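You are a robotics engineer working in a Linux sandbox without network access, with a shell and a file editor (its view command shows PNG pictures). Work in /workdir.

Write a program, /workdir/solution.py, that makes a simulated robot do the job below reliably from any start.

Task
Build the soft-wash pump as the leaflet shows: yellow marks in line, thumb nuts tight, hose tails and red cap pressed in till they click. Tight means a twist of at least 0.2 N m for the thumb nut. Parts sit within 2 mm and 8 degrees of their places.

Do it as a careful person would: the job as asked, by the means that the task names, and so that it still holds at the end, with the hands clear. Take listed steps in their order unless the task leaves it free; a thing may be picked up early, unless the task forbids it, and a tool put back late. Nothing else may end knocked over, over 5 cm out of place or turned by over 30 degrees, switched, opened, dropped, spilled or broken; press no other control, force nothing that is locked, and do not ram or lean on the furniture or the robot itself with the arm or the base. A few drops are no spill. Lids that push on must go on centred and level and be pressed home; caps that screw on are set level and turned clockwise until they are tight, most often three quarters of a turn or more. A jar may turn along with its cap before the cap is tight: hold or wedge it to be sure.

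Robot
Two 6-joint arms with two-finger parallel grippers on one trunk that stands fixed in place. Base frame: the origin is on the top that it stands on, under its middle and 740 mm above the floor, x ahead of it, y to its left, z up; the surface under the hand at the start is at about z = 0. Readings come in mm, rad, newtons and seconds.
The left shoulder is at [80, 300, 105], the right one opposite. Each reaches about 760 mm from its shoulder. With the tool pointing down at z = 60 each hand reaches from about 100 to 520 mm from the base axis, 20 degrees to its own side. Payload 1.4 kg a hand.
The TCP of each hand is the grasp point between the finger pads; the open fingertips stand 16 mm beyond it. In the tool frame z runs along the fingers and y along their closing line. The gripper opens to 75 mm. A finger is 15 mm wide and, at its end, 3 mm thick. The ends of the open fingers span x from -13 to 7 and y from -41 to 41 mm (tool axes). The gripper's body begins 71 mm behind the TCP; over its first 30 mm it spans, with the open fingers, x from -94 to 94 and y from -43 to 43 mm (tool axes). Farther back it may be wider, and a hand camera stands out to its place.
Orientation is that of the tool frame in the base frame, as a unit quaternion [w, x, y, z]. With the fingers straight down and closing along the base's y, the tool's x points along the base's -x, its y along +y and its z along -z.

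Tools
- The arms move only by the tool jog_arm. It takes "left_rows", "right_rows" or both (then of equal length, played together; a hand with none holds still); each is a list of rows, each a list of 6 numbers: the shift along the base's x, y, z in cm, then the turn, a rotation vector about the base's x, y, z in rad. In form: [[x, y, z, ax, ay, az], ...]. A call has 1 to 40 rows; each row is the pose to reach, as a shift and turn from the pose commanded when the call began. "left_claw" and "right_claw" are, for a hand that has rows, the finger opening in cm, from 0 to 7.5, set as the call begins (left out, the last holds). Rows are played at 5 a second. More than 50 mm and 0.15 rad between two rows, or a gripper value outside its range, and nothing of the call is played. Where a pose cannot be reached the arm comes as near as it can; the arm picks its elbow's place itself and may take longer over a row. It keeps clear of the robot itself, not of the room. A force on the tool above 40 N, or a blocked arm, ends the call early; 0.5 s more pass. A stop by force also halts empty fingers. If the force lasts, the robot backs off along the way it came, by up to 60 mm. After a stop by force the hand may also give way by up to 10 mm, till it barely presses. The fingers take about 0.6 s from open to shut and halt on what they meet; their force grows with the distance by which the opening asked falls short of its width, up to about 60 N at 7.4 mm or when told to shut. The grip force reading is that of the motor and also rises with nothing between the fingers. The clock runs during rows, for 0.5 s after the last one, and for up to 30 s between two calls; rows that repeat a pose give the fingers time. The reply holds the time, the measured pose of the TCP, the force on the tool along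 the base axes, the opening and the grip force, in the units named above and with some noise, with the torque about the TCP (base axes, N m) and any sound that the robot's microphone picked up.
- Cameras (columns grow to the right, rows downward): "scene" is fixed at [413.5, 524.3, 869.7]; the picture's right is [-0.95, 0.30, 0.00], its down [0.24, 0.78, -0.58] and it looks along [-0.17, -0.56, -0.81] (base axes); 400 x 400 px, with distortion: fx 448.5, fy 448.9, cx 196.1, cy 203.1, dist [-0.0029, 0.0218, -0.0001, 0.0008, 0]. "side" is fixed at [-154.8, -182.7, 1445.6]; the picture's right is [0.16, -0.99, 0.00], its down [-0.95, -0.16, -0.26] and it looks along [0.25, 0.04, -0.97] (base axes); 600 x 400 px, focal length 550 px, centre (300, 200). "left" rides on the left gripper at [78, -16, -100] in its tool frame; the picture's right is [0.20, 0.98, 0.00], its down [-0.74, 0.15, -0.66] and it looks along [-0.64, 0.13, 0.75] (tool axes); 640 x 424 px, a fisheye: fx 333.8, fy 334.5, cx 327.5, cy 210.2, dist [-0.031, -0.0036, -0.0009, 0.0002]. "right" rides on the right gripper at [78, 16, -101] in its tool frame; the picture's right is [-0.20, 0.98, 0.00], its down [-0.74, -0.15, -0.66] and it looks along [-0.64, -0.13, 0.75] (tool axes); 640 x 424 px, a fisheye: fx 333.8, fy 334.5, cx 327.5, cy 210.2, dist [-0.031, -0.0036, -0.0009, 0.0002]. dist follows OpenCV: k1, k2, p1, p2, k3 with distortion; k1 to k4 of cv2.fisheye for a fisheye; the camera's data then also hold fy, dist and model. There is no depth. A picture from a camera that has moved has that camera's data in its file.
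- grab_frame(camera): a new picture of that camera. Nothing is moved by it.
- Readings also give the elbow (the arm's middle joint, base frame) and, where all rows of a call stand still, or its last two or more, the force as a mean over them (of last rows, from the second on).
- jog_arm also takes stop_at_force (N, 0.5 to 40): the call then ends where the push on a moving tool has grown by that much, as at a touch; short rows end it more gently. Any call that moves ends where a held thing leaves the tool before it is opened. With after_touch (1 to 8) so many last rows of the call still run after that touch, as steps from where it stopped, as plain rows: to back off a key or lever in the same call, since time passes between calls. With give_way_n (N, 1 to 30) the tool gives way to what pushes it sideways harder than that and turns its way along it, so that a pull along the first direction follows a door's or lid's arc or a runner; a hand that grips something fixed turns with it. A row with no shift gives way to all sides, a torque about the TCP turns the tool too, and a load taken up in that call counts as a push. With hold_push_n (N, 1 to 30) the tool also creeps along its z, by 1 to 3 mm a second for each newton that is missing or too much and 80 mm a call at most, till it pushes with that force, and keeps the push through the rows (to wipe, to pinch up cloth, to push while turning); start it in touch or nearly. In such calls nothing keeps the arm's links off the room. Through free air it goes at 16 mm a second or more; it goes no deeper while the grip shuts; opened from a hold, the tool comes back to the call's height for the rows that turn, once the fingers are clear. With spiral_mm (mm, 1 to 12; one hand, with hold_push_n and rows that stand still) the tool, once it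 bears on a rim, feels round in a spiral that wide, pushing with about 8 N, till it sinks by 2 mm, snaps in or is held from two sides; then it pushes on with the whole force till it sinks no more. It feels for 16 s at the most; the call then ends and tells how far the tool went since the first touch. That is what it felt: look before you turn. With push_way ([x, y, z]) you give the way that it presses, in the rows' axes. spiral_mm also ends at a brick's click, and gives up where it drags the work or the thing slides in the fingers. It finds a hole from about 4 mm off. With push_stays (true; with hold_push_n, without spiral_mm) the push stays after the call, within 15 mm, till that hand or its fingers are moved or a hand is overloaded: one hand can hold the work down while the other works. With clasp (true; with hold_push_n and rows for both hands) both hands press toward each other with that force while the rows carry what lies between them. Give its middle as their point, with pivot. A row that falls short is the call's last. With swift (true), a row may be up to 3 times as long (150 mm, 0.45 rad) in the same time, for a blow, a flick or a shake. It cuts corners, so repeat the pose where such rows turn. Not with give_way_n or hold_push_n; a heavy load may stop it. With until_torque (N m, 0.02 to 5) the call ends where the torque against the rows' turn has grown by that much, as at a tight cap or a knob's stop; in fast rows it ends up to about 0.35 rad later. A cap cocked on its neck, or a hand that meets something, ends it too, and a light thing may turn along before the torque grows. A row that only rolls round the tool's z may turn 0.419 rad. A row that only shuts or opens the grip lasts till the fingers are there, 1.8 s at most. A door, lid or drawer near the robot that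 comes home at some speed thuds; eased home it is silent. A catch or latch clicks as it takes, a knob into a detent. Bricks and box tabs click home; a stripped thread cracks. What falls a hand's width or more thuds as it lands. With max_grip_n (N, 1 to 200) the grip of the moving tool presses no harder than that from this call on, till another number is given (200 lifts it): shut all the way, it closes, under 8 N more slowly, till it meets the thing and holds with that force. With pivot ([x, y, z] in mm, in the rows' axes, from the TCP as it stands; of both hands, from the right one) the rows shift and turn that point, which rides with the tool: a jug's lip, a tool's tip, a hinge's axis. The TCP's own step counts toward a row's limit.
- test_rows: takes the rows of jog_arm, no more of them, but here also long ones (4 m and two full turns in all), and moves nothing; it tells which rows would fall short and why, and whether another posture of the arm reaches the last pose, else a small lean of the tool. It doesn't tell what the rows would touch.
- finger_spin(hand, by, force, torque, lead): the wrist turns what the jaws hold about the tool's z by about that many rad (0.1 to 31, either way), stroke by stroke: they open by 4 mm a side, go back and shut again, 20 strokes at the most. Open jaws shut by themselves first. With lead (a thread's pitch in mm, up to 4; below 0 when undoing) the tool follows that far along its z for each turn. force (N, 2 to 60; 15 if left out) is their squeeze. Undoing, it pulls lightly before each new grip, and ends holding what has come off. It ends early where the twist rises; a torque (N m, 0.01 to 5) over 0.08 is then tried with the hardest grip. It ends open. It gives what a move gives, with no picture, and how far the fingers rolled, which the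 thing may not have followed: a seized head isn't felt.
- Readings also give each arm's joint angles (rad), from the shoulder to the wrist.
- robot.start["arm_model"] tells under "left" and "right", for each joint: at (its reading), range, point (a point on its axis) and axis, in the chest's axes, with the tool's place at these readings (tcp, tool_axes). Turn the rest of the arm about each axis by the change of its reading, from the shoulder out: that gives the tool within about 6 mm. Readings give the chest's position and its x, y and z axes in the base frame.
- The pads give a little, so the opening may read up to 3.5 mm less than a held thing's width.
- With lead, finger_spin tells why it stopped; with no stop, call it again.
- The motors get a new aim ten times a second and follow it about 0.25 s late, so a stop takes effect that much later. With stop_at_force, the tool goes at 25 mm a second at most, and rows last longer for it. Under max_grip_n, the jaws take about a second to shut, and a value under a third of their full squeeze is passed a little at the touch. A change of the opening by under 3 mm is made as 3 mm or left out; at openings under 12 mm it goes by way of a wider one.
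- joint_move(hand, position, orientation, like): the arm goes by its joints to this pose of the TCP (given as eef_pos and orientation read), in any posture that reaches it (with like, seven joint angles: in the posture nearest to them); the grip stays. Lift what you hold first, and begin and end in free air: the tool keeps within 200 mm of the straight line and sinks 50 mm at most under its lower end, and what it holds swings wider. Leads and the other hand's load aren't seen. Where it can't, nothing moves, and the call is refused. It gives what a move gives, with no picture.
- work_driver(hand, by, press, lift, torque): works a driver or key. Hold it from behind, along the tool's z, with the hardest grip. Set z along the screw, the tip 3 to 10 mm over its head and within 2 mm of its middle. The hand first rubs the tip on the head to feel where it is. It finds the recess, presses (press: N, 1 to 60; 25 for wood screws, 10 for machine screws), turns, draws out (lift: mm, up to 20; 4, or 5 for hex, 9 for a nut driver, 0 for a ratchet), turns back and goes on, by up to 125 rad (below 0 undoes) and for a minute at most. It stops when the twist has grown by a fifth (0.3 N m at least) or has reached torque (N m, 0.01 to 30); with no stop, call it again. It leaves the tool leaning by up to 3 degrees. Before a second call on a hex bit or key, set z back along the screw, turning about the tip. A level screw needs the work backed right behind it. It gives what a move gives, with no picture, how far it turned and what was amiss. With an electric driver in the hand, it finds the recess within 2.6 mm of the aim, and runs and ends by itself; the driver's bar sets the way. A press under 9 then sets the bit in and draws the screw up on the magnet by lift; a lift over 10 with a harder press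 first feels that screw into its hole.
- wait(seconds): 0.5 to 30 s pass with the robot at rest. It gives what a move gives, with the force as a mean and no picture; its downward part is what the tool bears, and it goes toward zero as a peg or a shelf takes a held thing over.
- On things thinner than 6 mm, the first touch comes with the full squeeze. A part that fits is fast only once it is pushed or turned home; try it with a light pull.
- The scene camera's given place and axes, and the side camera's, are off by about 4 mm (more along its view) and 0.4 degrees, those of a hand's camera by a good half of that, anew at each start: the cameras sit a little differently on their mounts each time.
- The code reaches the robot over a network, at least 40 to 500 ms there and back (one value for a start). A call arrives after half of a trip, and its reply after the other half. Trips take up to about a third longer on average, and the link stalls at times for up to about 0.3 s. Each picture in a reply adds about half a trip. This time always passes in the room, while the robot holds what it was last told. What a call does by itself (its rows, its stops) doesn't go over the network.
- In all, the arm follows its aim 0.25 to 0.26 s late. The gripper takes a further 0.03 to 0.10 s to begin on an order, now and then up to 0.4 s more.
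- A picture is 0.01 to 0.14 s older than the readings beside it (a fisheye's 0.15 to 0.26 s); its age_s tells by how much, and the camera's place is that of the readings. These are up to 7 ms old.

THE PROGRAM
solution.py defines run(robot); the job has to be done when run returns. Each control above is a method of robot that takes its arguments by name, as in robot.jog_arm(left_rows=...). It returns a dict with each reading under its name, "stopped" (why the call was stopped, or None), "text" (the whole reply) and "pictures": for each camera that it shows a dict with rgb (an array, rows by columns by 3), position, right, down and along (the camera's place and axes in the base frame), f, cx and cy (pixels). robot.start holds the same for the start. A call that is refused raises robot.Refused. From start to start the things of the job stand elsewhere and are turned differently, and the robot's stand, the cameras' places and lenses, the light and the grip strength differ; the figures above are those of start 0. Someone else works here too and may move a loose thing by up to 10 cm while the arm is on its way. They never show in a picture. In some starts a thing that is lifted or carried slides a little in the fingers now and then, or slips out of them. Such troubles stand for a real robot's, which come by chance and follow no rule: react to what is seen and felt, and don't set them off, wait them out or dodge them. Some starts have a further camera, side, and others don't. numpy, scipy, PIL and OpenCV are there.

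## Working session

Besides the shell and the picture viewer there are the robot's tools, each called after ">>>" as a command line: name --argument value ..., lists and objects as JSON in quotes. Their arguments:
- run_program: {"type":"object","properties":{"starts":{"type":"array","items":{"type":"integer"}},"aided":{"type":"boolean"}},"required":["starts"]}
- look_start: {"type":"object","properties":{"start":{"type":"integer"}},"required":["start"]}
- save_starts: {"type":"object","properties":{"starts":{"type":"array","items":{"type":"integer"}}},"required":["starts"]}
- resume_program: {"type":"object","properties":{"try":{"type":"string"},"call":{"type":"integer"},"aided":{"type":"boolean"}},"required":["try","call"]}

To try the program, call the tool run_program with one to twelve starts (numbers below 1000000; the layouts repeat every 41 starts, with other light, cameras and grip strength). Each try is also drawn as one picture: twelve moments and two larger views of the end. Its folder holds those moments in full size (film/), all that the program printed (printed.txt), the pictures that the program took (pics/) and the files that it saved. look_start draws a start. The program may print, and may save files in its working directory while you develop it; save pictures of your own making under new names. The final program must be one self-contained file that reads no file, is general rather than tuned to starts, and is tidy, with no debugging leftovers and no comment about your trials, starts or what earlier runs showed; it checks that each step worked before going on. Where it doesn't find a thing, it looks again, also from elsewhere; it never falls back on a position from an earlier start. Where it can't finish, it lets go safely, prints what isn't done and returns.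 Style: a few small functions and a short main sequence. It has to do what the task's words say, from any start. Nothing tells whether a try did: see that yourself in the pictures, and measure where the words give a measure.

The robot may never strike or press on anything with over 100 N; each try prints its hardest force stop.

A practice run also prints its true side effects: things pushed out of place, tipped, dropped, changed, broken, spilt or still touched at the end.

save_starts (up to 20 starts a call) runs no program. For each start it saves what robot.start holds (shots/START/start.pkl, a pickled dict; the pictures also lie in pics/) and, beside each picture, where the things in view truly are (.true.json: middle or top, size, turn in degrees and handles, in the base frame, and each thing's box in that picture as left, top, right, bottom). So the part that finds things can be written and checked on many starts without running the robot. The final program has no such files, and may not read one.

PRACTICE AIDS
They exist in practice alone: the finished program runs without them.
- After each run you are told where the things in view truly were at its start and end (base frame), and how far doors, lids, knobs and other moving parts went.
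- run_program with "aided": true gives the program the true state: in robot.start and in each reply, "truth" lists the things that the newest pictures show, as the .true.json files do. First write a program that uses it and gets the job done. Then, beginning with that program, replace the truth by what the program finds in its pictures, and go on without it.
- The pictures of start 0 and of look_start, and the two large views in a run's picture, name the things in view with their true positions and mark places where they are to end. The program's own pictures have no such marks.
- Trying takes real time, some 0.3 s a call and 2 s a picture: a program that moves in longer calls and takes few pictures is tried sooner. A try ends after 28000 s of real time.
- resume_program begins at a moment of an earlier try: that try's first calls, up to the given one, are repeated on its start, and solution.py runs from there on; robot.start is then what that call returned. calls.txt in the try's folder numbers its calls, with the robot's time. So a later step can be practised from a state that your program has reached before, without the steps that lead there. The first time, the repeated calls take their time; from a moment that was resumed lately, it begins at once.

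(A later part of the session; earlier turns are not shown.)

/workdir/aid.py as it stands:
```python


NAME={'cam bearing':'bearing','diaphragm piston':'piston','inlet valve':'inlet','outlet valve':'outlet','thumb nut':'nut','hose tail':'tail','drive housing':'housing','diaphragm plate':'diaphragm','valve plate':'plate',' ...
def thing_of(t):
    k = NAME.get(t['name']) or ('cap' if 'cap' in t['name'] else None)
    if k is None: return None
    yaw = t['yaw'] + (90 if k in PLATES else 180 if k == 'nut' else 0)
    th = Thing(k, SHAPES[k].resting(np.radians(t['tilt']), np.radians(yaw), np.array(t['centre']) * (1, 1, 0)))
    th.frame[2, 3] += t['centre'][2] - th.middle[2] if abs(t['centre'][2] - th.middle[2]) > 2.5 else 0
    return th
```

```bash
cd /workdir; ls; wc -l src/*.py; cat mk.sh; cat fin.py
```

```text
__pycache__
aid.py
brief.py
c1.pkl
c1.py
c2.py
c3.py
c4.py
cam.py
d1.py
d2.py
d3.py
d3.sh
d4.py
dbg.py
dev.py
e1.py
e2.py
e3.py
ed.py
fake.py
fin.py
fitg.py
fits.py
g1.py
g2.py
g3.pkl
g3.py
g4.py
g5.py
ins.py
kin.py
mk.sh
mkt.sh
mos.py
nn.sh
p1.py
p2.py
pics
pk.py
pkm.py
q.py
q1.py
q10.py
q11.py
q12.py
q13.py
q14.py
q15.py
q16.py
q17.py
q18.py
q19.py
q2.py
q20.py
q21.py
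q22.py
q23.py
q24.py
q25.py
q26.py
q27.py
q28.py
q29.py
q2_.py
q3.py
q30.py
q4.py
q40.py
q41.py
q42.py
q43.py
q44.py
q45.py
q46.py
q47.py
q5.py
q6.py
q7.py
q8.py
q9.py
rims.py
rims2.py
rs.py
rt.py
rub.py
runs
shots
show.py
solution.py
src
src_034
st.py
st1.py
start0
t.py
t2.py
t3.py
t4.py
t_body.py
t_body2.py
t_one.py
tr.sh
truth.py
v
xlib.py
    91 src/a_base.py
   148 src/b_shapes.py
   153 src/c_vision.py
    70 src/d_chain.py
   239 src/e_arm.py
   125 src/f_scene.py
   104 src/g_moves.py
    87 src/h_calibration.py
   131 src/i_colour.py
   227 src/j_identify.py
    34 src/k_seats.py
    81 src/k_survey.py
   169 src/l_grasps.py
   176 src/m_handling.py
   257 src/n_seating.py
    75 src/o_nuts.py
    62 src/p_pressing.py
    70 src/z_main.py
  2299 total
#!/bin/bash
# mk.sh [test file] [checkpoint]: development build
cd /workdir; cat src/[a-y]_*.py aid.py ${1:-src/z_main.py} dbg.py > solution.py
if [ -n "$2" ]; then echo "SAVED = _zl.decompress(_b64.b64decode('$(python3 -c "import sys,zlib,base64;print(base64.b64encode(zlib.compress(open('$2','rb').read())).decode())")'))" >> solution.py
python3 -c "
import pickle,pickletools
for op,a,_ in pickletools.genops(open('$2','rb').read()):
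    if op.name.startswith('BININT'): print('resume at call',a); break"
else echo "SAVED = None" >> solution.py; fi
python3 -m py_compile solution.py
# builds the final solution.py from src/, without the development hooks
import glob,re,sys
s=''.join(open(f).read() for f in sorted(glob.glob('/workdir/src/[a-z]_*.py')))
s=s.replace("restore(robot, SAVED) if SAVED else Scene(robot)","Scene(robot)").replace("if not SAVED: persist(scene, prepare); checkpoint(scene, 0)","persist(scene, prepare)")
out=[l for l in s.split('\n') if not re.match(r'\s*(if .*: )?(note|checkpoint)\(',l)]
s=re.sub(r'\n{4,}','\n\n\n','\n'.join(out))
assert not re.search(r'\b(note|checkpoint|SAVED|DEG|truth|TRUTH)\b',s), re.findall(r'.*\b(?:note|checkpoint|SAVED|DEG|truth)\b.*',s)
open(sys.argv[1] if len(sys.argv)>1 else '/workdir/solution.py','w').write(s)
compile(s,'solution.py','exec')
```

```bash
cd /workdir; cat src/l_grasps.py
```

```text
# ---------------------------------------------------------------- choosing grasps

# The band of a part that is gripped: its heights, its width and its distance from the axis.
Hold = namedtuple("Hold", "low high width aside", defaults=(0,))
HOLDS = {"housing": Hold(0, 20, 18, 43), "diaphragm": Hold(4, 16, 15.8), "plate": Hold(20, 30, 21.8),
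         "cover": Hold(18, 34, 38), "bearing": Hold(0, 12, 32), "piston": Hold(6.8, 15.6, 17.8),
         "inlet": Hold(6, 16, 15.4), "outlet": Hold(6, 16, 15.4), "nut": Hold(20, 32, 25.6),
         "tail": Hold(10, 22, 16.5), "cap": Hold(0, 24, 31.6)}
Move = namedtuple("Move", "arm grasp hold stop")
SIDES = 36
AROUND = np.array([standing((0, 0, 0), yaw) for yaw in np.arange(SIDES) * 2 * np.pi / SIDES])
PICK_SLACK, RELEASE_SLACK, HOVER, NEVER = 14.0, 6.0, 40.0, 1e3


@functools.lru_cache(None)
def grasps_of(kind):
    """Tool poses in the part's axes, by style and by side, and how poor the hold of each style is."""
    hold, styles, costs = HOLDS[kind], [], []
    band = np.array([(x, 0, z) for x in (-2, 0, 2) for z in np.linspace(hold.low, hold.high, 21)])
    slips = np.array([(0, 0, 0), (2.5, 0, 0), (-2.5, 0, 0), (0, 0, 3.5)])
    pitches = np.arange(-0.8, 0.85, 0.1) if kind in PLATES else np.arange(-2.75, 2.8, 0.125)
    for pitch, share, depth, aside in itertools.product(pitches, (0.35, 0.5, 0.7), (13, 11, 8, 4), {hold.aside, -hold.aside}):
        turn = rot((0, -pitch, 0)) @ TOOL_DOWN
        tool = pose(turn, (0, aside, hold.low + share * (hold.high - hold.low)) - turn @ (2.5 if depth > 9 else 0.5, 0, depth))
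        x, _, z = np.moveaxis(apply(inv(tool), band) + slips[:, None], -1, 0)
        inside = (x < FINGER_EDGE) & (z < 16) & (z > -12) & (x > np.maximum(z - 19, -10))
        overlaps = (hold.high - hold.low) * inside.mean(1)
        if overlaps[0] > 4.5:
            styles.append(tool)
            costs.append(10 * np.exp(-overlaps / 4).mean() + 1.5 * abs(pitch) + 4 * max(0, pitch - 1.1))
    return AROUND @ np.array(styles)[:, None], np.array(costs)


def strain(scene, arm, tools, gaps, rise, bodies):
    """How near the arm comes to its limits and to things when it sinks to these poses, with the two finger gaps."""
    flat = tools.reshape(-1, 4, 4)
    cost = np.full(len(flat), NEVER)
    corners = np.r_[FINGER_BALLS[[0, 2, -1]] + (0, gaps[0] / 2, 0, 0), [(88, 18, -108, 21)]]
    corners = np.r_[corners, corners * (1, -1, 1, 1)]
    good = np.flatnonzero((flat[:, 2, :3] @ corners[:, :3].T + flat[:, 2, 3:] - corners[:, 3]).min(1) > 0)
    paths = arm.solve(np.array([pose(None, UP * height) @ flat[good] for height in (0, 3, rise / 2, rise)]))
    room = np.minimum(arm.chain.room(paths), 1.35 - np.abs(paths[..., 4])).min(0)
    clear, home = np.where(room > 0.04, 99.0, -1), scene.other(arm).home
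    for path, gap in zip(paths, gaps * 2):
        free = clear > 0.5
        if free.any():
            clear[free] = np.minimum(clear[free], scene.clearance(arm, path[free], gap, bodies, others=home))
    cost[good] = np.where(clear > 0.5, 8 * np.exp(-clear.clip(0) / 1.5) + 6 * np.exp(-room.clip(0) / 0.08)
                          + 0.4 * paths[0, :, 4] ** 2 + 0.1 * paths[0, :, 5] ** 2, NEVER)
    return cost.reshape(tools.shape[:-2])


def free_spots(scene, thing):
    """Places on the mat with room for the thing: one between the arms, one before each, then any."""
    spots = np.array([(x, y, 0.0) for x in range(90, 480, 15) for y in range(-540, 541, 15)])
    room = scene.gaps(spots + 5 * UP, 0.0, scene.bodies(thing), 200, floor=False) - thing.shape.radius
    aims = [(220, 0, 0), (280, 250, 0), (280, -250, 0)]
    while True:
        aim = aims.pop(0) if aims else np.r_[scene.dice.uniform((120, -400), (450, 400)), 0]
        spot = spots[np.argmax(4 * room.clip(None, 45) - 500 * (room < 15) - np.linalg.norm(spots - aim, axis=1))]
        room[np.linalg.norm(spots - spot, axis=1) < 40] = 0
        yield spot


class Stop:
    """A pose in which a part can be left, that in which it then rests, and the cost of each grasp for both."""

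    def __init__(self, release, rest, leave, take):
        self.release, self.rest, self.leave, self.take = release, rest, leave, take


def grasp_costs(scene, kind, frame, slacks, rise, bodies):
    tools, gaps = frame @ grasps_of(kind)[0], [HOLDS[kind].width + slack for slack in slacks]
    return np.array([strain(scene, arm, tools, gaps, rise, bodies) for arm in scene.arms])


def stops_at(scene, thing, spot):
    """The poses in which the thing could be put down at the spot, to be gripped anew."""
    shape, bodies = thing.shape, scene.bodies(thing)

    def costs(frame):
        return grasp_costs(scene, thing.kind, frame, [PICK_SLACK] * 2, HOVER, bodies)

    rest = standing(spot)
    if thing.kind in PLATES:
        cost = costs(rest)
        return [Stop(*[rest @ AROUND[k]] * 2, *[np.roll(cost, -k, 2)] * 2) for k in range(SIDES)]
    stops = [Stop(rest, rest, *[costs(rest)] * 2)] if thing.kind != "tail" else []
    if lean(thing.frame) > 0.5:
        tilt = max(tilt for tilt in KINDS[thing.kind].rests if tilt < 2)
        for yaw in scene.dice.uniform(0, 2 * np.pi) + np.arange(6) * np.pi / 3:
            rest = shape.resting(tilt, yaw, spot)
            take = costs(rest)
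            release = shape.resting(tilt + 0.33, yaw, spot) if lean(thing.frame) > 2.5 else rest
            stops.append(Stop(release, rest, take if release is rest else costs(release), take))
    return stops


def shunned(scene, thing, tools):
    """A cost for tool poses that are like those that were tried in vain."""
    return sum(8 * np.exp(((tools[..., :3, :3] * vain[:3, :3]).sum((-2, -1)) - 3) / 0.15) for vain in scene.failures(thing))


def choose_grasp(scene, thing, tools, costs):
    """The index, the arm's first, of the cheapest tool pose that the robot lets the hand come to and rise from, or None."""
    tools = np.broadcast_to(tools, costs.shape + (4, 4))
    for _ in range(60):
        index = np.unravel_index((costs + shunned(scene, thing, tools)).argmin(), costs.shape)
        if costs[index] >= NEVER:
            break
        if all(scene.arms[index[0]].may_reach(shifted(tools[index], UP * height)) for height in (0, HOVER + 5)):
            return index
        scene.vain.append(tools[index].copy())
        costs[index] = NEVER
    return None


def plan_move(scene, thing, seats, rise):
    """The move that takes the thing toward its seat, with the stop to leave it at if it can't go straight there."""
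    kind, grasps, hold_costs = thing.kind, grasps_of(thing.kind)[0], grasps_of(thing.kind)[1][:, None]

    def link(take, leave):
        return take + hold_costs + (leave if kind in PLATES else leave.min(2, keepdims=True))

    start = grasp_costs(scene, kind, thing.frame, [PICK_SLACK] * 2, HOVER, scene.bodies())
    goal = np.min([grasp_costs(scene, kind, seat, (RELEASE_SLACK, 0), rise, scene.bodies(thing)) for seat in seats], 0)
    best, stop, stops = link(start, goal), None, []
    for tries, spot in zip(range(7), free_spots(scene, thing)):
        if best.min() < 9 + 4 * tries or start.min() >= NEVER:
            break
        stops += stops_at(scene, thing, spot)
        to_go = np.array([link(each.take, goal).min() for each in stops])
        for near in [stops[k] for k in np.argsort(to_go)[:4]]:
            to_go = np.minimum(to_go, [link(each.take, near.leave).min() + 5 + to_go[stops.index(near)] for each in stops])
        for each, rest in zip(stops, to_go):
            costs = link(start, each.leave) + 5 + rest
            if costs.min() < best.min():
                best, stop = costs, each
    choice = choose_grasp(scene, thing, thing.frame @ grasps, best)
    return choice and Move(scene.arms[choice[0]], grasps[choice[1:]], HOLDS[kind], stop)


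def plan_rescue(scene, thing):
    """A move that only gets a small part out of a tight place, gripped askew by any of its steps or by its ends."""
    def cost(values, arm, hold):
        yaw, roll, pitch, height, depth = values
        frames = np.tile(np.eye(4), (len(yaw), 1, 1))
        frames[:, :3, :3] = spins(2, yaw) @ spins(0, roll) @ spins(1, pitch) @ TOOL_DOWN
        frames[:, :3, 3] = apply(thing.frame, np.outer(height, UP)) - frames[:, :3, 2] * depth[:, None] - 2.5 * frames[:, :3, 0]
        paths = arm.solve(np.concatenate([pose(None, UP * height) @ frames for height in (0, 15, HOVER)]))
        clear = scene.clearance(arm, paths, hold.width + PICK_SLACK, others=scene.other(arm).home)
        clear = np.minimum(clear, 40 * arm.chain.room(paths) - 1).reshape(3, -1).min(0)
        skew = np.arcsin(np.abs(frames[:, :3, 1] @ thing.frame[:3, 2])) - LEVEL * (hold.width == thing.shape.height)
        tried.append((frames, 16 * skew ** 2 + 16 * roll ** 2 - 4 * clear.clip(None, 3.5)))
        return tried[-1][1] + shunned(scene, thing, frames)

    half, tried = thing.shape.height / 2, []
    holds = [Hold(low, high, 2 * radius) for _, _, low, high, radius in thing.shape.solids] + [Hold(half - 4, half + 4, 2 * half)]
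    for arm, hold in itertools.product(scene.arms, holds):
        bounds = [(-np.pi, np.pi), (-0.5, 0.5), (-1.1, 1.1), (hold.low + 3, hold.high - 3), (8, 13)]
        differential_evolution(cost, bounds, (arm, hold), "randtobest1bin", 30, 20, tol=0, polish=False, vectorized=True,
                               updating="deferred", seed=scene.dice)
    costs = np.reshape([costs for _, costs in tried], (2, len(holds), -1))
    tools = np.reshape([frames for frames, _ in tried], costs.shape + (4, 4))
    choice = choose_grasp(scene, thing, tools, np.where(costs < 8, costs, NEVER))
    note(None, 'RESCUE', costs.min(2), (costs < 8).sum(2), choice, choice and costs[choice], len(scene.failures(thing)))
    return choice and Move(scene.arms[choice[0]], inv(thing.frame) @ tools[choice], holds[choice[1]], None)
```

```bash
cd /workdir; cat src/a_base.py src/d_chain.py src/e_arm.py
```

```text
"""Builds the soft-wash pump with two soft arms, guided by the hand cameras.

Lengths are in mm, angles in rad. A pose is a 4 x 4 matrix. The frame of a part has its origin in
the middle of the face that goes down in the pump, and z up along its axis.
"""
import contextlib
import copy
import functools
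import itertools
from collections import namedtuple

import cv2
import numpy as np
from scipy.optimize import differential_evolution, least_squares
from scipy.spatial.transform import Rotation

HANDS = ("left", "right")
UP = np.array([0.0, 0.0, 1.0])
TOOL_DOWN = np.diag([-1.0, 1.0, -1.0])
THIRD = 2 * np.pi / 3


# ---------------------------------------------------------------- geometry

def rot(vector):
    return cv2.Rodrigues(np.array(vector, float))[0]


def rotvec(matrix):
    return Rotation.from_matrix(matrix).as_rotvec()


def pose(turn=None, place=(0, 0, 0)):
    out = np.eye(4)
    out[:3, :3] = np.eye(3) if turn is None else turn
    out[:3, 3] = place
    return out


def inv(frame):
    return pose(frame[:3, :3].T, -frame[:3, 3] @ frame[:3, :3])


def apply(frame, points):
    return np.asarray(points, float) @ frame[:3, :3].T + frame[:3, 3]


def shifted(frame, by):
    return pose(frame[:3, :3], frame[:3, 3] + by)


def twisted(frame, twist):
    """The frame shifted by twist[:3] and turned about its own origin by twist[3:]."""
    return pose(rot(twist[3:]) @ frame[:3, :3], frame[:3, 3] + twist[:3])


def between(start, end):
    return np.r_[end[:3, 3] - start[:3, 3], rotvec(end[:3, :3] @ start[:3, :3].T)]


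def turned(frame, vector, about):
    return pose(rot(vector), about) @ shifted(frame, -np.asarray(about, float))


def unit(vector):
    return vector / (np.linalg.norm(vector, axis=-1, keepdims=True) + 1e-12)


def polar(radius, angle, height=0.0):
    return np.array([radius * np.cos(angle), radius * np.sin(angle), height])


def heading(vector):
    return np.arctan2(vector[1], vector[0])


def standing(place, yaw=0.0):
    return pose(rot(UP * yaw), place)


def aligned(frame, axis):
    """The frame turned the shortest way about its origin so that its z lies along the axis."""
    cross = np.cross(frame[:3, 2], axis)
    angle = np.arctan2(np.linalg.norm(cross), frame[:3, 2] @ axis)
    way = unit(cross) if np.linalg.norm(cross) > 1e-9 else frame[:3, 0]
    return twisted(frame, np.r_[0, 0, 0, way * angle])


def lean(frame):
    return np.arccos(np.clip(frame[2, 2], -1, 1))


# ---------------------------------------------------------------- kinematics

def spins(axis, angles):
    """Turns about the x, y or z axis (0, 1, 2), one for each angle."""
    out = np.zeros(np.shape(angles) + (3, 3))
    i, j = (axis + 1) % 3, (axis + 2) % 3
    out[..., axis, axis] = 1
    out[..., i, i] = out[..., j, j] = np.cos(angles)
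    out[..., j, i] = np.sin(angles)
    out[..., i, j] = -out[..., j, i]
    return out


class Chain:
    """The six joints of an arm. All angles are zero with the arm straight up, and count about z, y, y, y, x, z."""

    AXES = (2, 1, 1, 1, 0, 2)
    LEAST_BEND = 0.45

    def __init__(self, model, chest):
        used = [0, 1, 3, 4, 5, 6]
        at, ranges, points, axes = (np.array(model[key], float)[used] for key in ("at", "range", "point", "axis"))
        zero = np.array([0, 0, 0, 0, np.pi / 2, 0])
        moved, joints, signs = np.eye(4), [], []
        for k in range(6):
            joints.append(apply(moved, points[k]) + chest)
            signs.append(np.sign((moved[:3, :3] @ axes[k])[self.AXES[k]]))
            moved = moved @ turned(np.eye(4), unit(axes[k]) * (zero[k] - at[k]), points[k])
        self.limits = np.sort((ranges - zero[:, None]) * np.array(signs)[:, None], axis=1)
        self.limits[2, 0] = self.LEAST_BEND
        self.base = joints[0] * (1, 1, 0)
        wrist = np.array([joints[5][0], self.base[1], joints[4][2]])
        path = [self.base, *joints[1:4], wrist, wrist, apply(moved, model["tcp"]) + chest]
        self.links = np.diff(path, axis=0) * (1, 0, 1)

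    def joints(self, angles):
        """The turn of the tool, and the places of the base, shoulder, elbow, wrist (three) and tool."""
        angles = np.asarray(angles)
        turn, places = np.eye(3), [np.broadcast_to(self.base, angles.shape[:-1] + (3,))]
        for k, axis in enumerate(self.AXES):
            turn = turn @ spins(axis, angles[..., k])
            places.append(places[-1] + turn @ self.links[k])
        return turn, np.stack(places, -2)

    def forward(self, angles):
        turn, places = self.joints(angles)
        out = np.zeros(turn.shape[:-2] + (4, 4))
        out[..., :3, :3], out[..., :3, 3], out[..., 3, 3] = turn, places[..., -1, :], 1
        return out

    def inverse(self, frames):
        """The angles for tool poses; out of reach, the elbow's lies beyond its limit."""
        wrist = frames[..., :3, 3] - frames[..., :3, :3] @ self.links[5] - self.base
        swing = np.arctan2(wrist[..., 1], wrist[..., 0])
        local = spins(2, -swing) @ frames[..., :3, :3]
        pitch = np.arctan2(local[..., 0, 2], local[..., 2, 2]) % (2 * np.pi)
        side = -np.arcsin(np.clip(local[..., 1, 2], -1, 1))
        roll = np.arctan2(local[..., 1, 0], local[..., 1, 1])
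        out = np.hypot(wrist[..., 0], wrist[..., 1]) - self.links[0, 0] - self.links[3, 2] * np.sin(pitch)
        rise = wrist[..., 2] - self.links[0, 2] - self.links[3, 2] * np.cos(pitch)
        upper, fore = np.linalg.norm(self.links[1:3], axis=1)
        bend = np.arccos(np.clip((out ** 2 + rise ** 2 - upper ** 2 - fore ** 2) / (2 * upper * fore), -1, 1))
        shoulder = np.arctan2(out, rise) - np.arctan2(fore * np.sin(bend), upper + fore * np.cos(bend))
        elbow = np.where(bend > 0, bend - np.arctan2(self.links[2, 0], self.links[2, 2]), -1.0)
        return np.stack([swing, shoulder, elbow, pitch - shoulder - elbow, side, roll], -1)

    def room(self, angles):
        """How far the joint that is nearest to a limit is from it; a nearly straight elbow counts as a limit."""
        return np.minimum(angles - self.limits[:, 0], self.limits[:, 1] - angles).min(-1)


# ---------------------------------------------------------------- the arms

FINGER = np.array([(16, -3, 2), (-10, -32, 7), (-45, -88, 21), (-54, -100, 24), (-68, -100, 24)], float)
FINGER_EDGE = 7.0


def finger_balls():
    """Balls (x, y, z, radius) that fill a finger, whose sections are (z, least x, thickness)."""
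    balls = []
    for z in (14.5, 11, 7, 2, -4, -12, -22, -33, -45, -57):
        least, thick = (np.interp(-z, -FINGER[:, 0], FINGER[:, k]) for k in (1, 2))
        radius = max(1.5, thick / 2)
        balls += [(x, radius, z, radius) for x in np.linspace(least + radius, FINGER_EDGE - radius, 3 if z > 5 else 5)]
    for z in np.arange(-14, -68, -6.5):
        least, thick = (np.interp(-z, -FINGER[:, 0], FINGER[:, k]) for k in (1, 2))
        balls += [(FINGER_EDGE - 2, 2, z, 2), (FINGER_EDGE - 2, thick - 2, z, 2), (least + 2, 2, z, 2)]
    return np.array(balls)


def finger_blocks():
    blocks = []
    for (front, least, thin), (back, wide, thick) in zip(FINGER[:2], FINGER[1:]):
        blocks.append(Block((wide, 0, back), (FINGER_EDGE, thick, front),
                            ((back - front, 0, least - wide), (least, 0, front)),
                            ((0, front - back, thick - thin), (0, thin, front))))
    return blocks


FINGER_BALLS, FINGER_BLOCKS = finger_balls(), finger_blocks()
BODY_BALLS = np.array([(x, y, -76, 12) for x in np.linspace(-88, -3, 6) for y in (-34, -12, 12, 34)]
                      + [(-44, 0, z, 32) for z in (-105, -135)] + [(-86, 0, -90, 18)]
                      + [(x, 0, -112, 16) for x in (5, 30, 55)], float)


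class Arm:
    """An arm's moves and readings, and the errors between these readings and the room."""

    # joint zeros, camera shift and turn, sag of joints 2 to 5, shift and turn of the arm's foot
    SPREAD = np.r_[[0.04] * 6, [2.5] * 3, [0.005] * 3, [0.008] * 4, 8, 8, 3, 0.015, 0.015, 0.003]
    USUAL = np.r_[np.zeros(12), 0.004, 0.008, 0.003, 0.01, np.zeros(6)]
    SHAKE = np.array([0.8, 1.0, -1.0, 1.0, 1.0, 1.0])
    STIFFNESS = 1000 * np.array([80, 80, 80, 12, 12, 11.0])

    def __init__(self, robot, name):
        self.robot, self.name = robot, name
        self.side = 1 if name == "left" else -1
        self.chain = Chain(robot.start["arm_model"][name], np.array(robot.start["chest position"]))
        self.errors, self.clicks = self.USUAL, 0
        self.take(robot.start)
        self.aim = self.angles
        self.mount = inv(self.chain.forward(self.angles)) @ Shot(robot.start["pictures"][name]).read
        self.held = self.home = self.mat_colour = None

    def take(self, reply):
        turn = Rotation.from_quat(np.roll(reply[self.name + "_orientation"], -1)).as_matrix()
        self.angles = self.chain.inverse(pose(turn, reply[self.name + "_eef_pos"]))
        self.gap = reply[self.name + "_finger_gap"]
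        self.force = np.array(reply[self.name + "_wrist_force"])
        self.clicks += any(sound in reply.get("text", "") for sound in ("snap", "click"))
        self.reply = reply

    def slack(self, angles, errors):
        """How far the joints truly are from their readings: their zeros, and their sag under the arm's weight."""
        turn, places = self.chain.joints(angles)
        hand = places[..., 4, :] + 60 * turn[..., 2]
        pitch = spins(2, angles[..., 0])
        side = pitch @ spins(1, angles[..., 1:4].sum(-1))

        def lever(joint, weight, axis=pitch[..., 1]):
            return (np.cross(weight - places[..., joint, :], -UP) * axis).sum(-1)

        elbow, wrist = places[..., 2, :], places[..., 3, :]
        levers = [(lever(1, hand) + 0.8 * lever(1, wrist) + 0.8 * lever(1, elbow)) / 400,
                  (lever(2, hand) + 0.8 * lever(2, wrist)) / 300, lever(3, hand) / 130, lever(4, hand, side[..., 0]) / 60]
        out = np.zeros(angles.shape) + errors[:6]
        out[..., 1:5] += np.stack(levers, -1) * errors[12:16]
        return out

    def foot(self, errors):
        return turned(pose(None, errors[16:19]), errors[19:22], self.chain.base)

    def tool(self, angles=None, errors=None):
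        """Where the tool truly is at these readings."""
        angles = self.angles if angles is None else angles
        errors = self.errors if errors is None else errors
        return self.foot(errors) @ self.chain.forward(angles + self.slack(angles, errors))

    def lens(self, errors=None):
        return twisted(self.mount, (self.errors if errors is None else errors)[6:12])

    def solve(self, frames):
        """The readings at which the tool truly has these poses."""
        angles = self.chain.inverse(inv(self.foot(self.errors)) @ frames)
        return angles - self.slack(angles, self.errors)

    def within_limits(self, angles):
        return np.clip(angles, *(self.chain.limits + (0.05, -0.05)).T)

    def bend(self, angles, point, force):
        """How far the joints' aim has to lie beyond the angles for a point of the tool to push with the force."""
        places = self.tool(angles + 1e-3 * np.eye(7, 6))[:, :3] @ np.r_[point, 1]
        return (places[:6] - places[6]) @ force / 1e-3 / self.STIFFNESS

    def rows(self, path):
        start = self.chain.forward(self.aim)
        rows = [between(start, frame) * (0.1, 0.1, 0.1, 1, 1, 1) for frame in self.chain.forward(np.array(path))]
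        return {self.name + "_rows": np.array(rows).tolist()}

    def may_reach(self, frame):
        """Whether the robot lets the tool come to this pose, which it does not close to its own body."""
        inward = 6 * unit(self.chain.base - frame[:3, 3])
        text = self.robot.test_rows(**self.rows(np.linspace(self.aim, self.solve(shifted(frame, inward)), 5)[1:]))["text"]
        return "body" not in text or "no clear posture" not in text

    def may_pass(self, stops):
        """Whether the robot lets the arm go by these postures."""
        stops = np.array([self.aim, *stops])
        run = np.r_[0, np.cumsum(np.linalg.norm(np.diff(stops, axis=0), axis=1) + 1e-6)]
        path = np.transpose([np.interp(np.linspace(0, run[-1], 41)[1:], run, angles) for angles in stops.T])
        return "body" not in self.robot.test_rows(**self.rows(path))["text"]

    def play(self, path, **options):
        """Plays joint angles as rows; tells whether all of them were played."""
        for first in range(0, len(path), 40):
            part = path[first:first + 40]
            self.take(self.robot.jog_arm(**self.rows(part), **options))
            if self.reply["stopped"] or "out of reach" in self.reply["text"] or "the measured one" in self.reply["text"]:
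                self.aim = self.angles
                return False
            self.aim = part[-1]
        return True

    def stretch(self, start, end, pace=1.0):
        """Joint angles from start to end, in steps that one row may take."""
        frames = self.chain.forward(np.linspace(start, end, 9))
        steps = np.abs([between(a, b) for a, b in zip(frames, frames[1:])])
        size = max(np.linalg.norm(steps[:, :3], axis=1).max() / 42, np.linalg.norm(steps[:, 3:], axis=1).max() / 0.135)
        return np.linspace(start, end, int(8 * size / pace) + 2)[1:]

    def sweep(self, *stops, pace=1.0):
        stops = (self.aim,) + stops
        rows = []
        for start, end in zip(stops, stops[1:]):
            if np.abs(end - start).max() > 1e-6:
                steps = self.stretch(start, end, pace)
                before = steps[-2] if len(steps) > 1 else start
                rows += [0.6 * start + 0.4 * steps[0], *steps[:-1], 0.35 * before + 0.65 * end, end]
        return self.play(rows + [stops[-1]])

    def tremor(self, sizes):
        """Small swings of all joints, to and fro from row to row."""
        return np.outer(np.asarray(sizes) * (-1) ** np.arange(len(sizes)), self.SHAKE)

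    def settle(self, size=0.02, count=10):
        """Shakes the joints free of their friction, less and less, and takes where they come to rest for their aim.

        Tells whether that could be done, which it can't while the hand bears on something.
        """
        self.play(self.aim + self.tremor(np.r_[np.linspace(size, 0, count + 1), 0]))
        miss, free = self.angles - self.aim, self.force[2] < 3.5
        self.aim = self.aim + free * miss * np.interp(np.abs(miss), (0.002, 0.008), (0.5, 1))
        return free

    def glide(self, frame, step=8.0, shake=0.008, **options):
        """Moves the tool straight to the pose, with a tremor that keeps the joints from sticking."""
        start = self.tool(self.aim)
        twist = between(start, frame)
        count = int(max(np.linalg.norm(twist[:3]) / step, np.linalg.norm(twist[3:]) / 0.08)) + 2
        path = self.solve(np.array([twisted(start, twist * share) for share in np.linspace(0, 1, count + 1)[1:]]))
        return self.play([*(path + self.tremor([shake] * count)), path[-1]], **options)

    def away_from(self, frame):
        return np.linalg.norm(self.tool()[:3, 3] - frame[:3, 3])

    def reach(self, frame):
        """Brings the tool to the pose as exactly as the joints' friction allows; tells whether nothing was in its way."""
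        for attempt in range(5):
            if (attempt and not self.settle(0.014, 6)) or not self.glide(frame, 4):
                return False
            note(None, 'miss', between(self.tool(), frame) * DEG, self.force)
            if self.away_from(frame) < 1.5 + 0.2 * attempt:
                break
        return True

    def grip(self, gap, rows=4, **options):
        self.play([self.aim] * rows, **{self.name + "_claw": float(np.clip(gap, 0, 75)) / 10}, **options)

    def shot(self):
        shot = Shot(self.robot.grab_frame(camera=self.name)["pictures"][self.name])
        shot.arm, shot.angles, shot.gap = self, self.angles, self.gap
        shot.frame = self.lens()
        shot.masked = self.own_outline(shot)
        return shot.placed()

    def own_outline(self, shot):
        """The pixels that the hand covers, in a shot whose frame is given in the tool's axes."""
        blocks = [[(x, y, z) for x in (9, -100) for y in (-46, 0, 46) for z in (-65, -110)]]
        for side, sections in itertools.product((-1, 1), zip(FINGER, FINGER[1:])):
            blocks.append([(x, side * (self.gap / 2 + y), z) for z, least, thick in sections
                           for x in (least, FINGER_EDGE) for y in (0, thick)])
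        mask = np.zeros(shot.masked.shape, np.uint8)
        for block in blocks:
            cv2.fillConvexPoly(mask, cv2.convexHull(shot.project(block).round().astype(np.int32)), 1)
        return cv2.dilate(mask, np.ones((7, 7))) > 0

    def fingers(self, gap):
        """The fingers as bodies in the tool's axes."""
        return [(block, pose(np.diag([1, side, 1]), (0, side * gap / 2, 0))) for side in (-1, 1) for block in FINGER_BLOCKS]

    def body(self):
        """The fingers, the hand and the arm as bodies in the room."""
        centres, radii = self.balls(self.angles, self.gap)
        fingers = [(block, self.tool() @ at) for block, at in self.fingers(self.gap + 1)]
        return fingers + [(Balls(centres[radii > 9], radii[radii > 9]), np.eye(4))]

    def load(self):
        return None if self.held is None else self.held.shape.balls(self.held.frame)

    def balls(self, angles, gap, load=None):
        """The middles of balls that fill the hand and the arm at these readings, and their radii."""
        fingers = FINGER_BALLS + (0, gap / 2, 0, 0)
        hand = np.vstack([fingers, fingers * (1, -1, 1, 1), BODY_BALLS, (88, -18 * self.side, -108, 21)])
        hand = hand if load is None else np.vstack([load, hand])
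        turn, places = self.chain.joints(angles + self.slack(angles, self.errors))
        middles = places[..., 6:, :] + hand[:, :3] @ np.swapaxes(turn, -1, -2)
        links = np.r_[np.eye(7)[3:5], np.linspace(np.eye(7)[2], np.eye(7)[3], 5)[:-1]] @ places
        motor = places[..., 4, :] + 64 * unit(np.cross(places[..., 4, :] - places[..., 3, :], spins(2, angles[..., 0])[..., 1]))
        middles = np.concatenate([middles, motor[..., None, :], links], -2)
        return apply(self.foot(self.errors), middles), np.r_[hand[:, 3], 44, 50, 46, [44] * 4]

    def keep_out(self, angles=None):
        """Balls that the other arm has to keep out of."""
        angles = self.aim if angles is None else angles
        centres, radii = self.balls(angles, self.gap, self.load())
        few = (radii > 13) | (np.arange(len(radii)) % 5 == 0)
        upper = np.linspace(*self.chain.joints(angles)[1][1:3], 4)
        return np.r_[centres[few], upper], np.r_[radii[few] + np.where(radii[few] > 40, 40, 25), [95] * 4]
```

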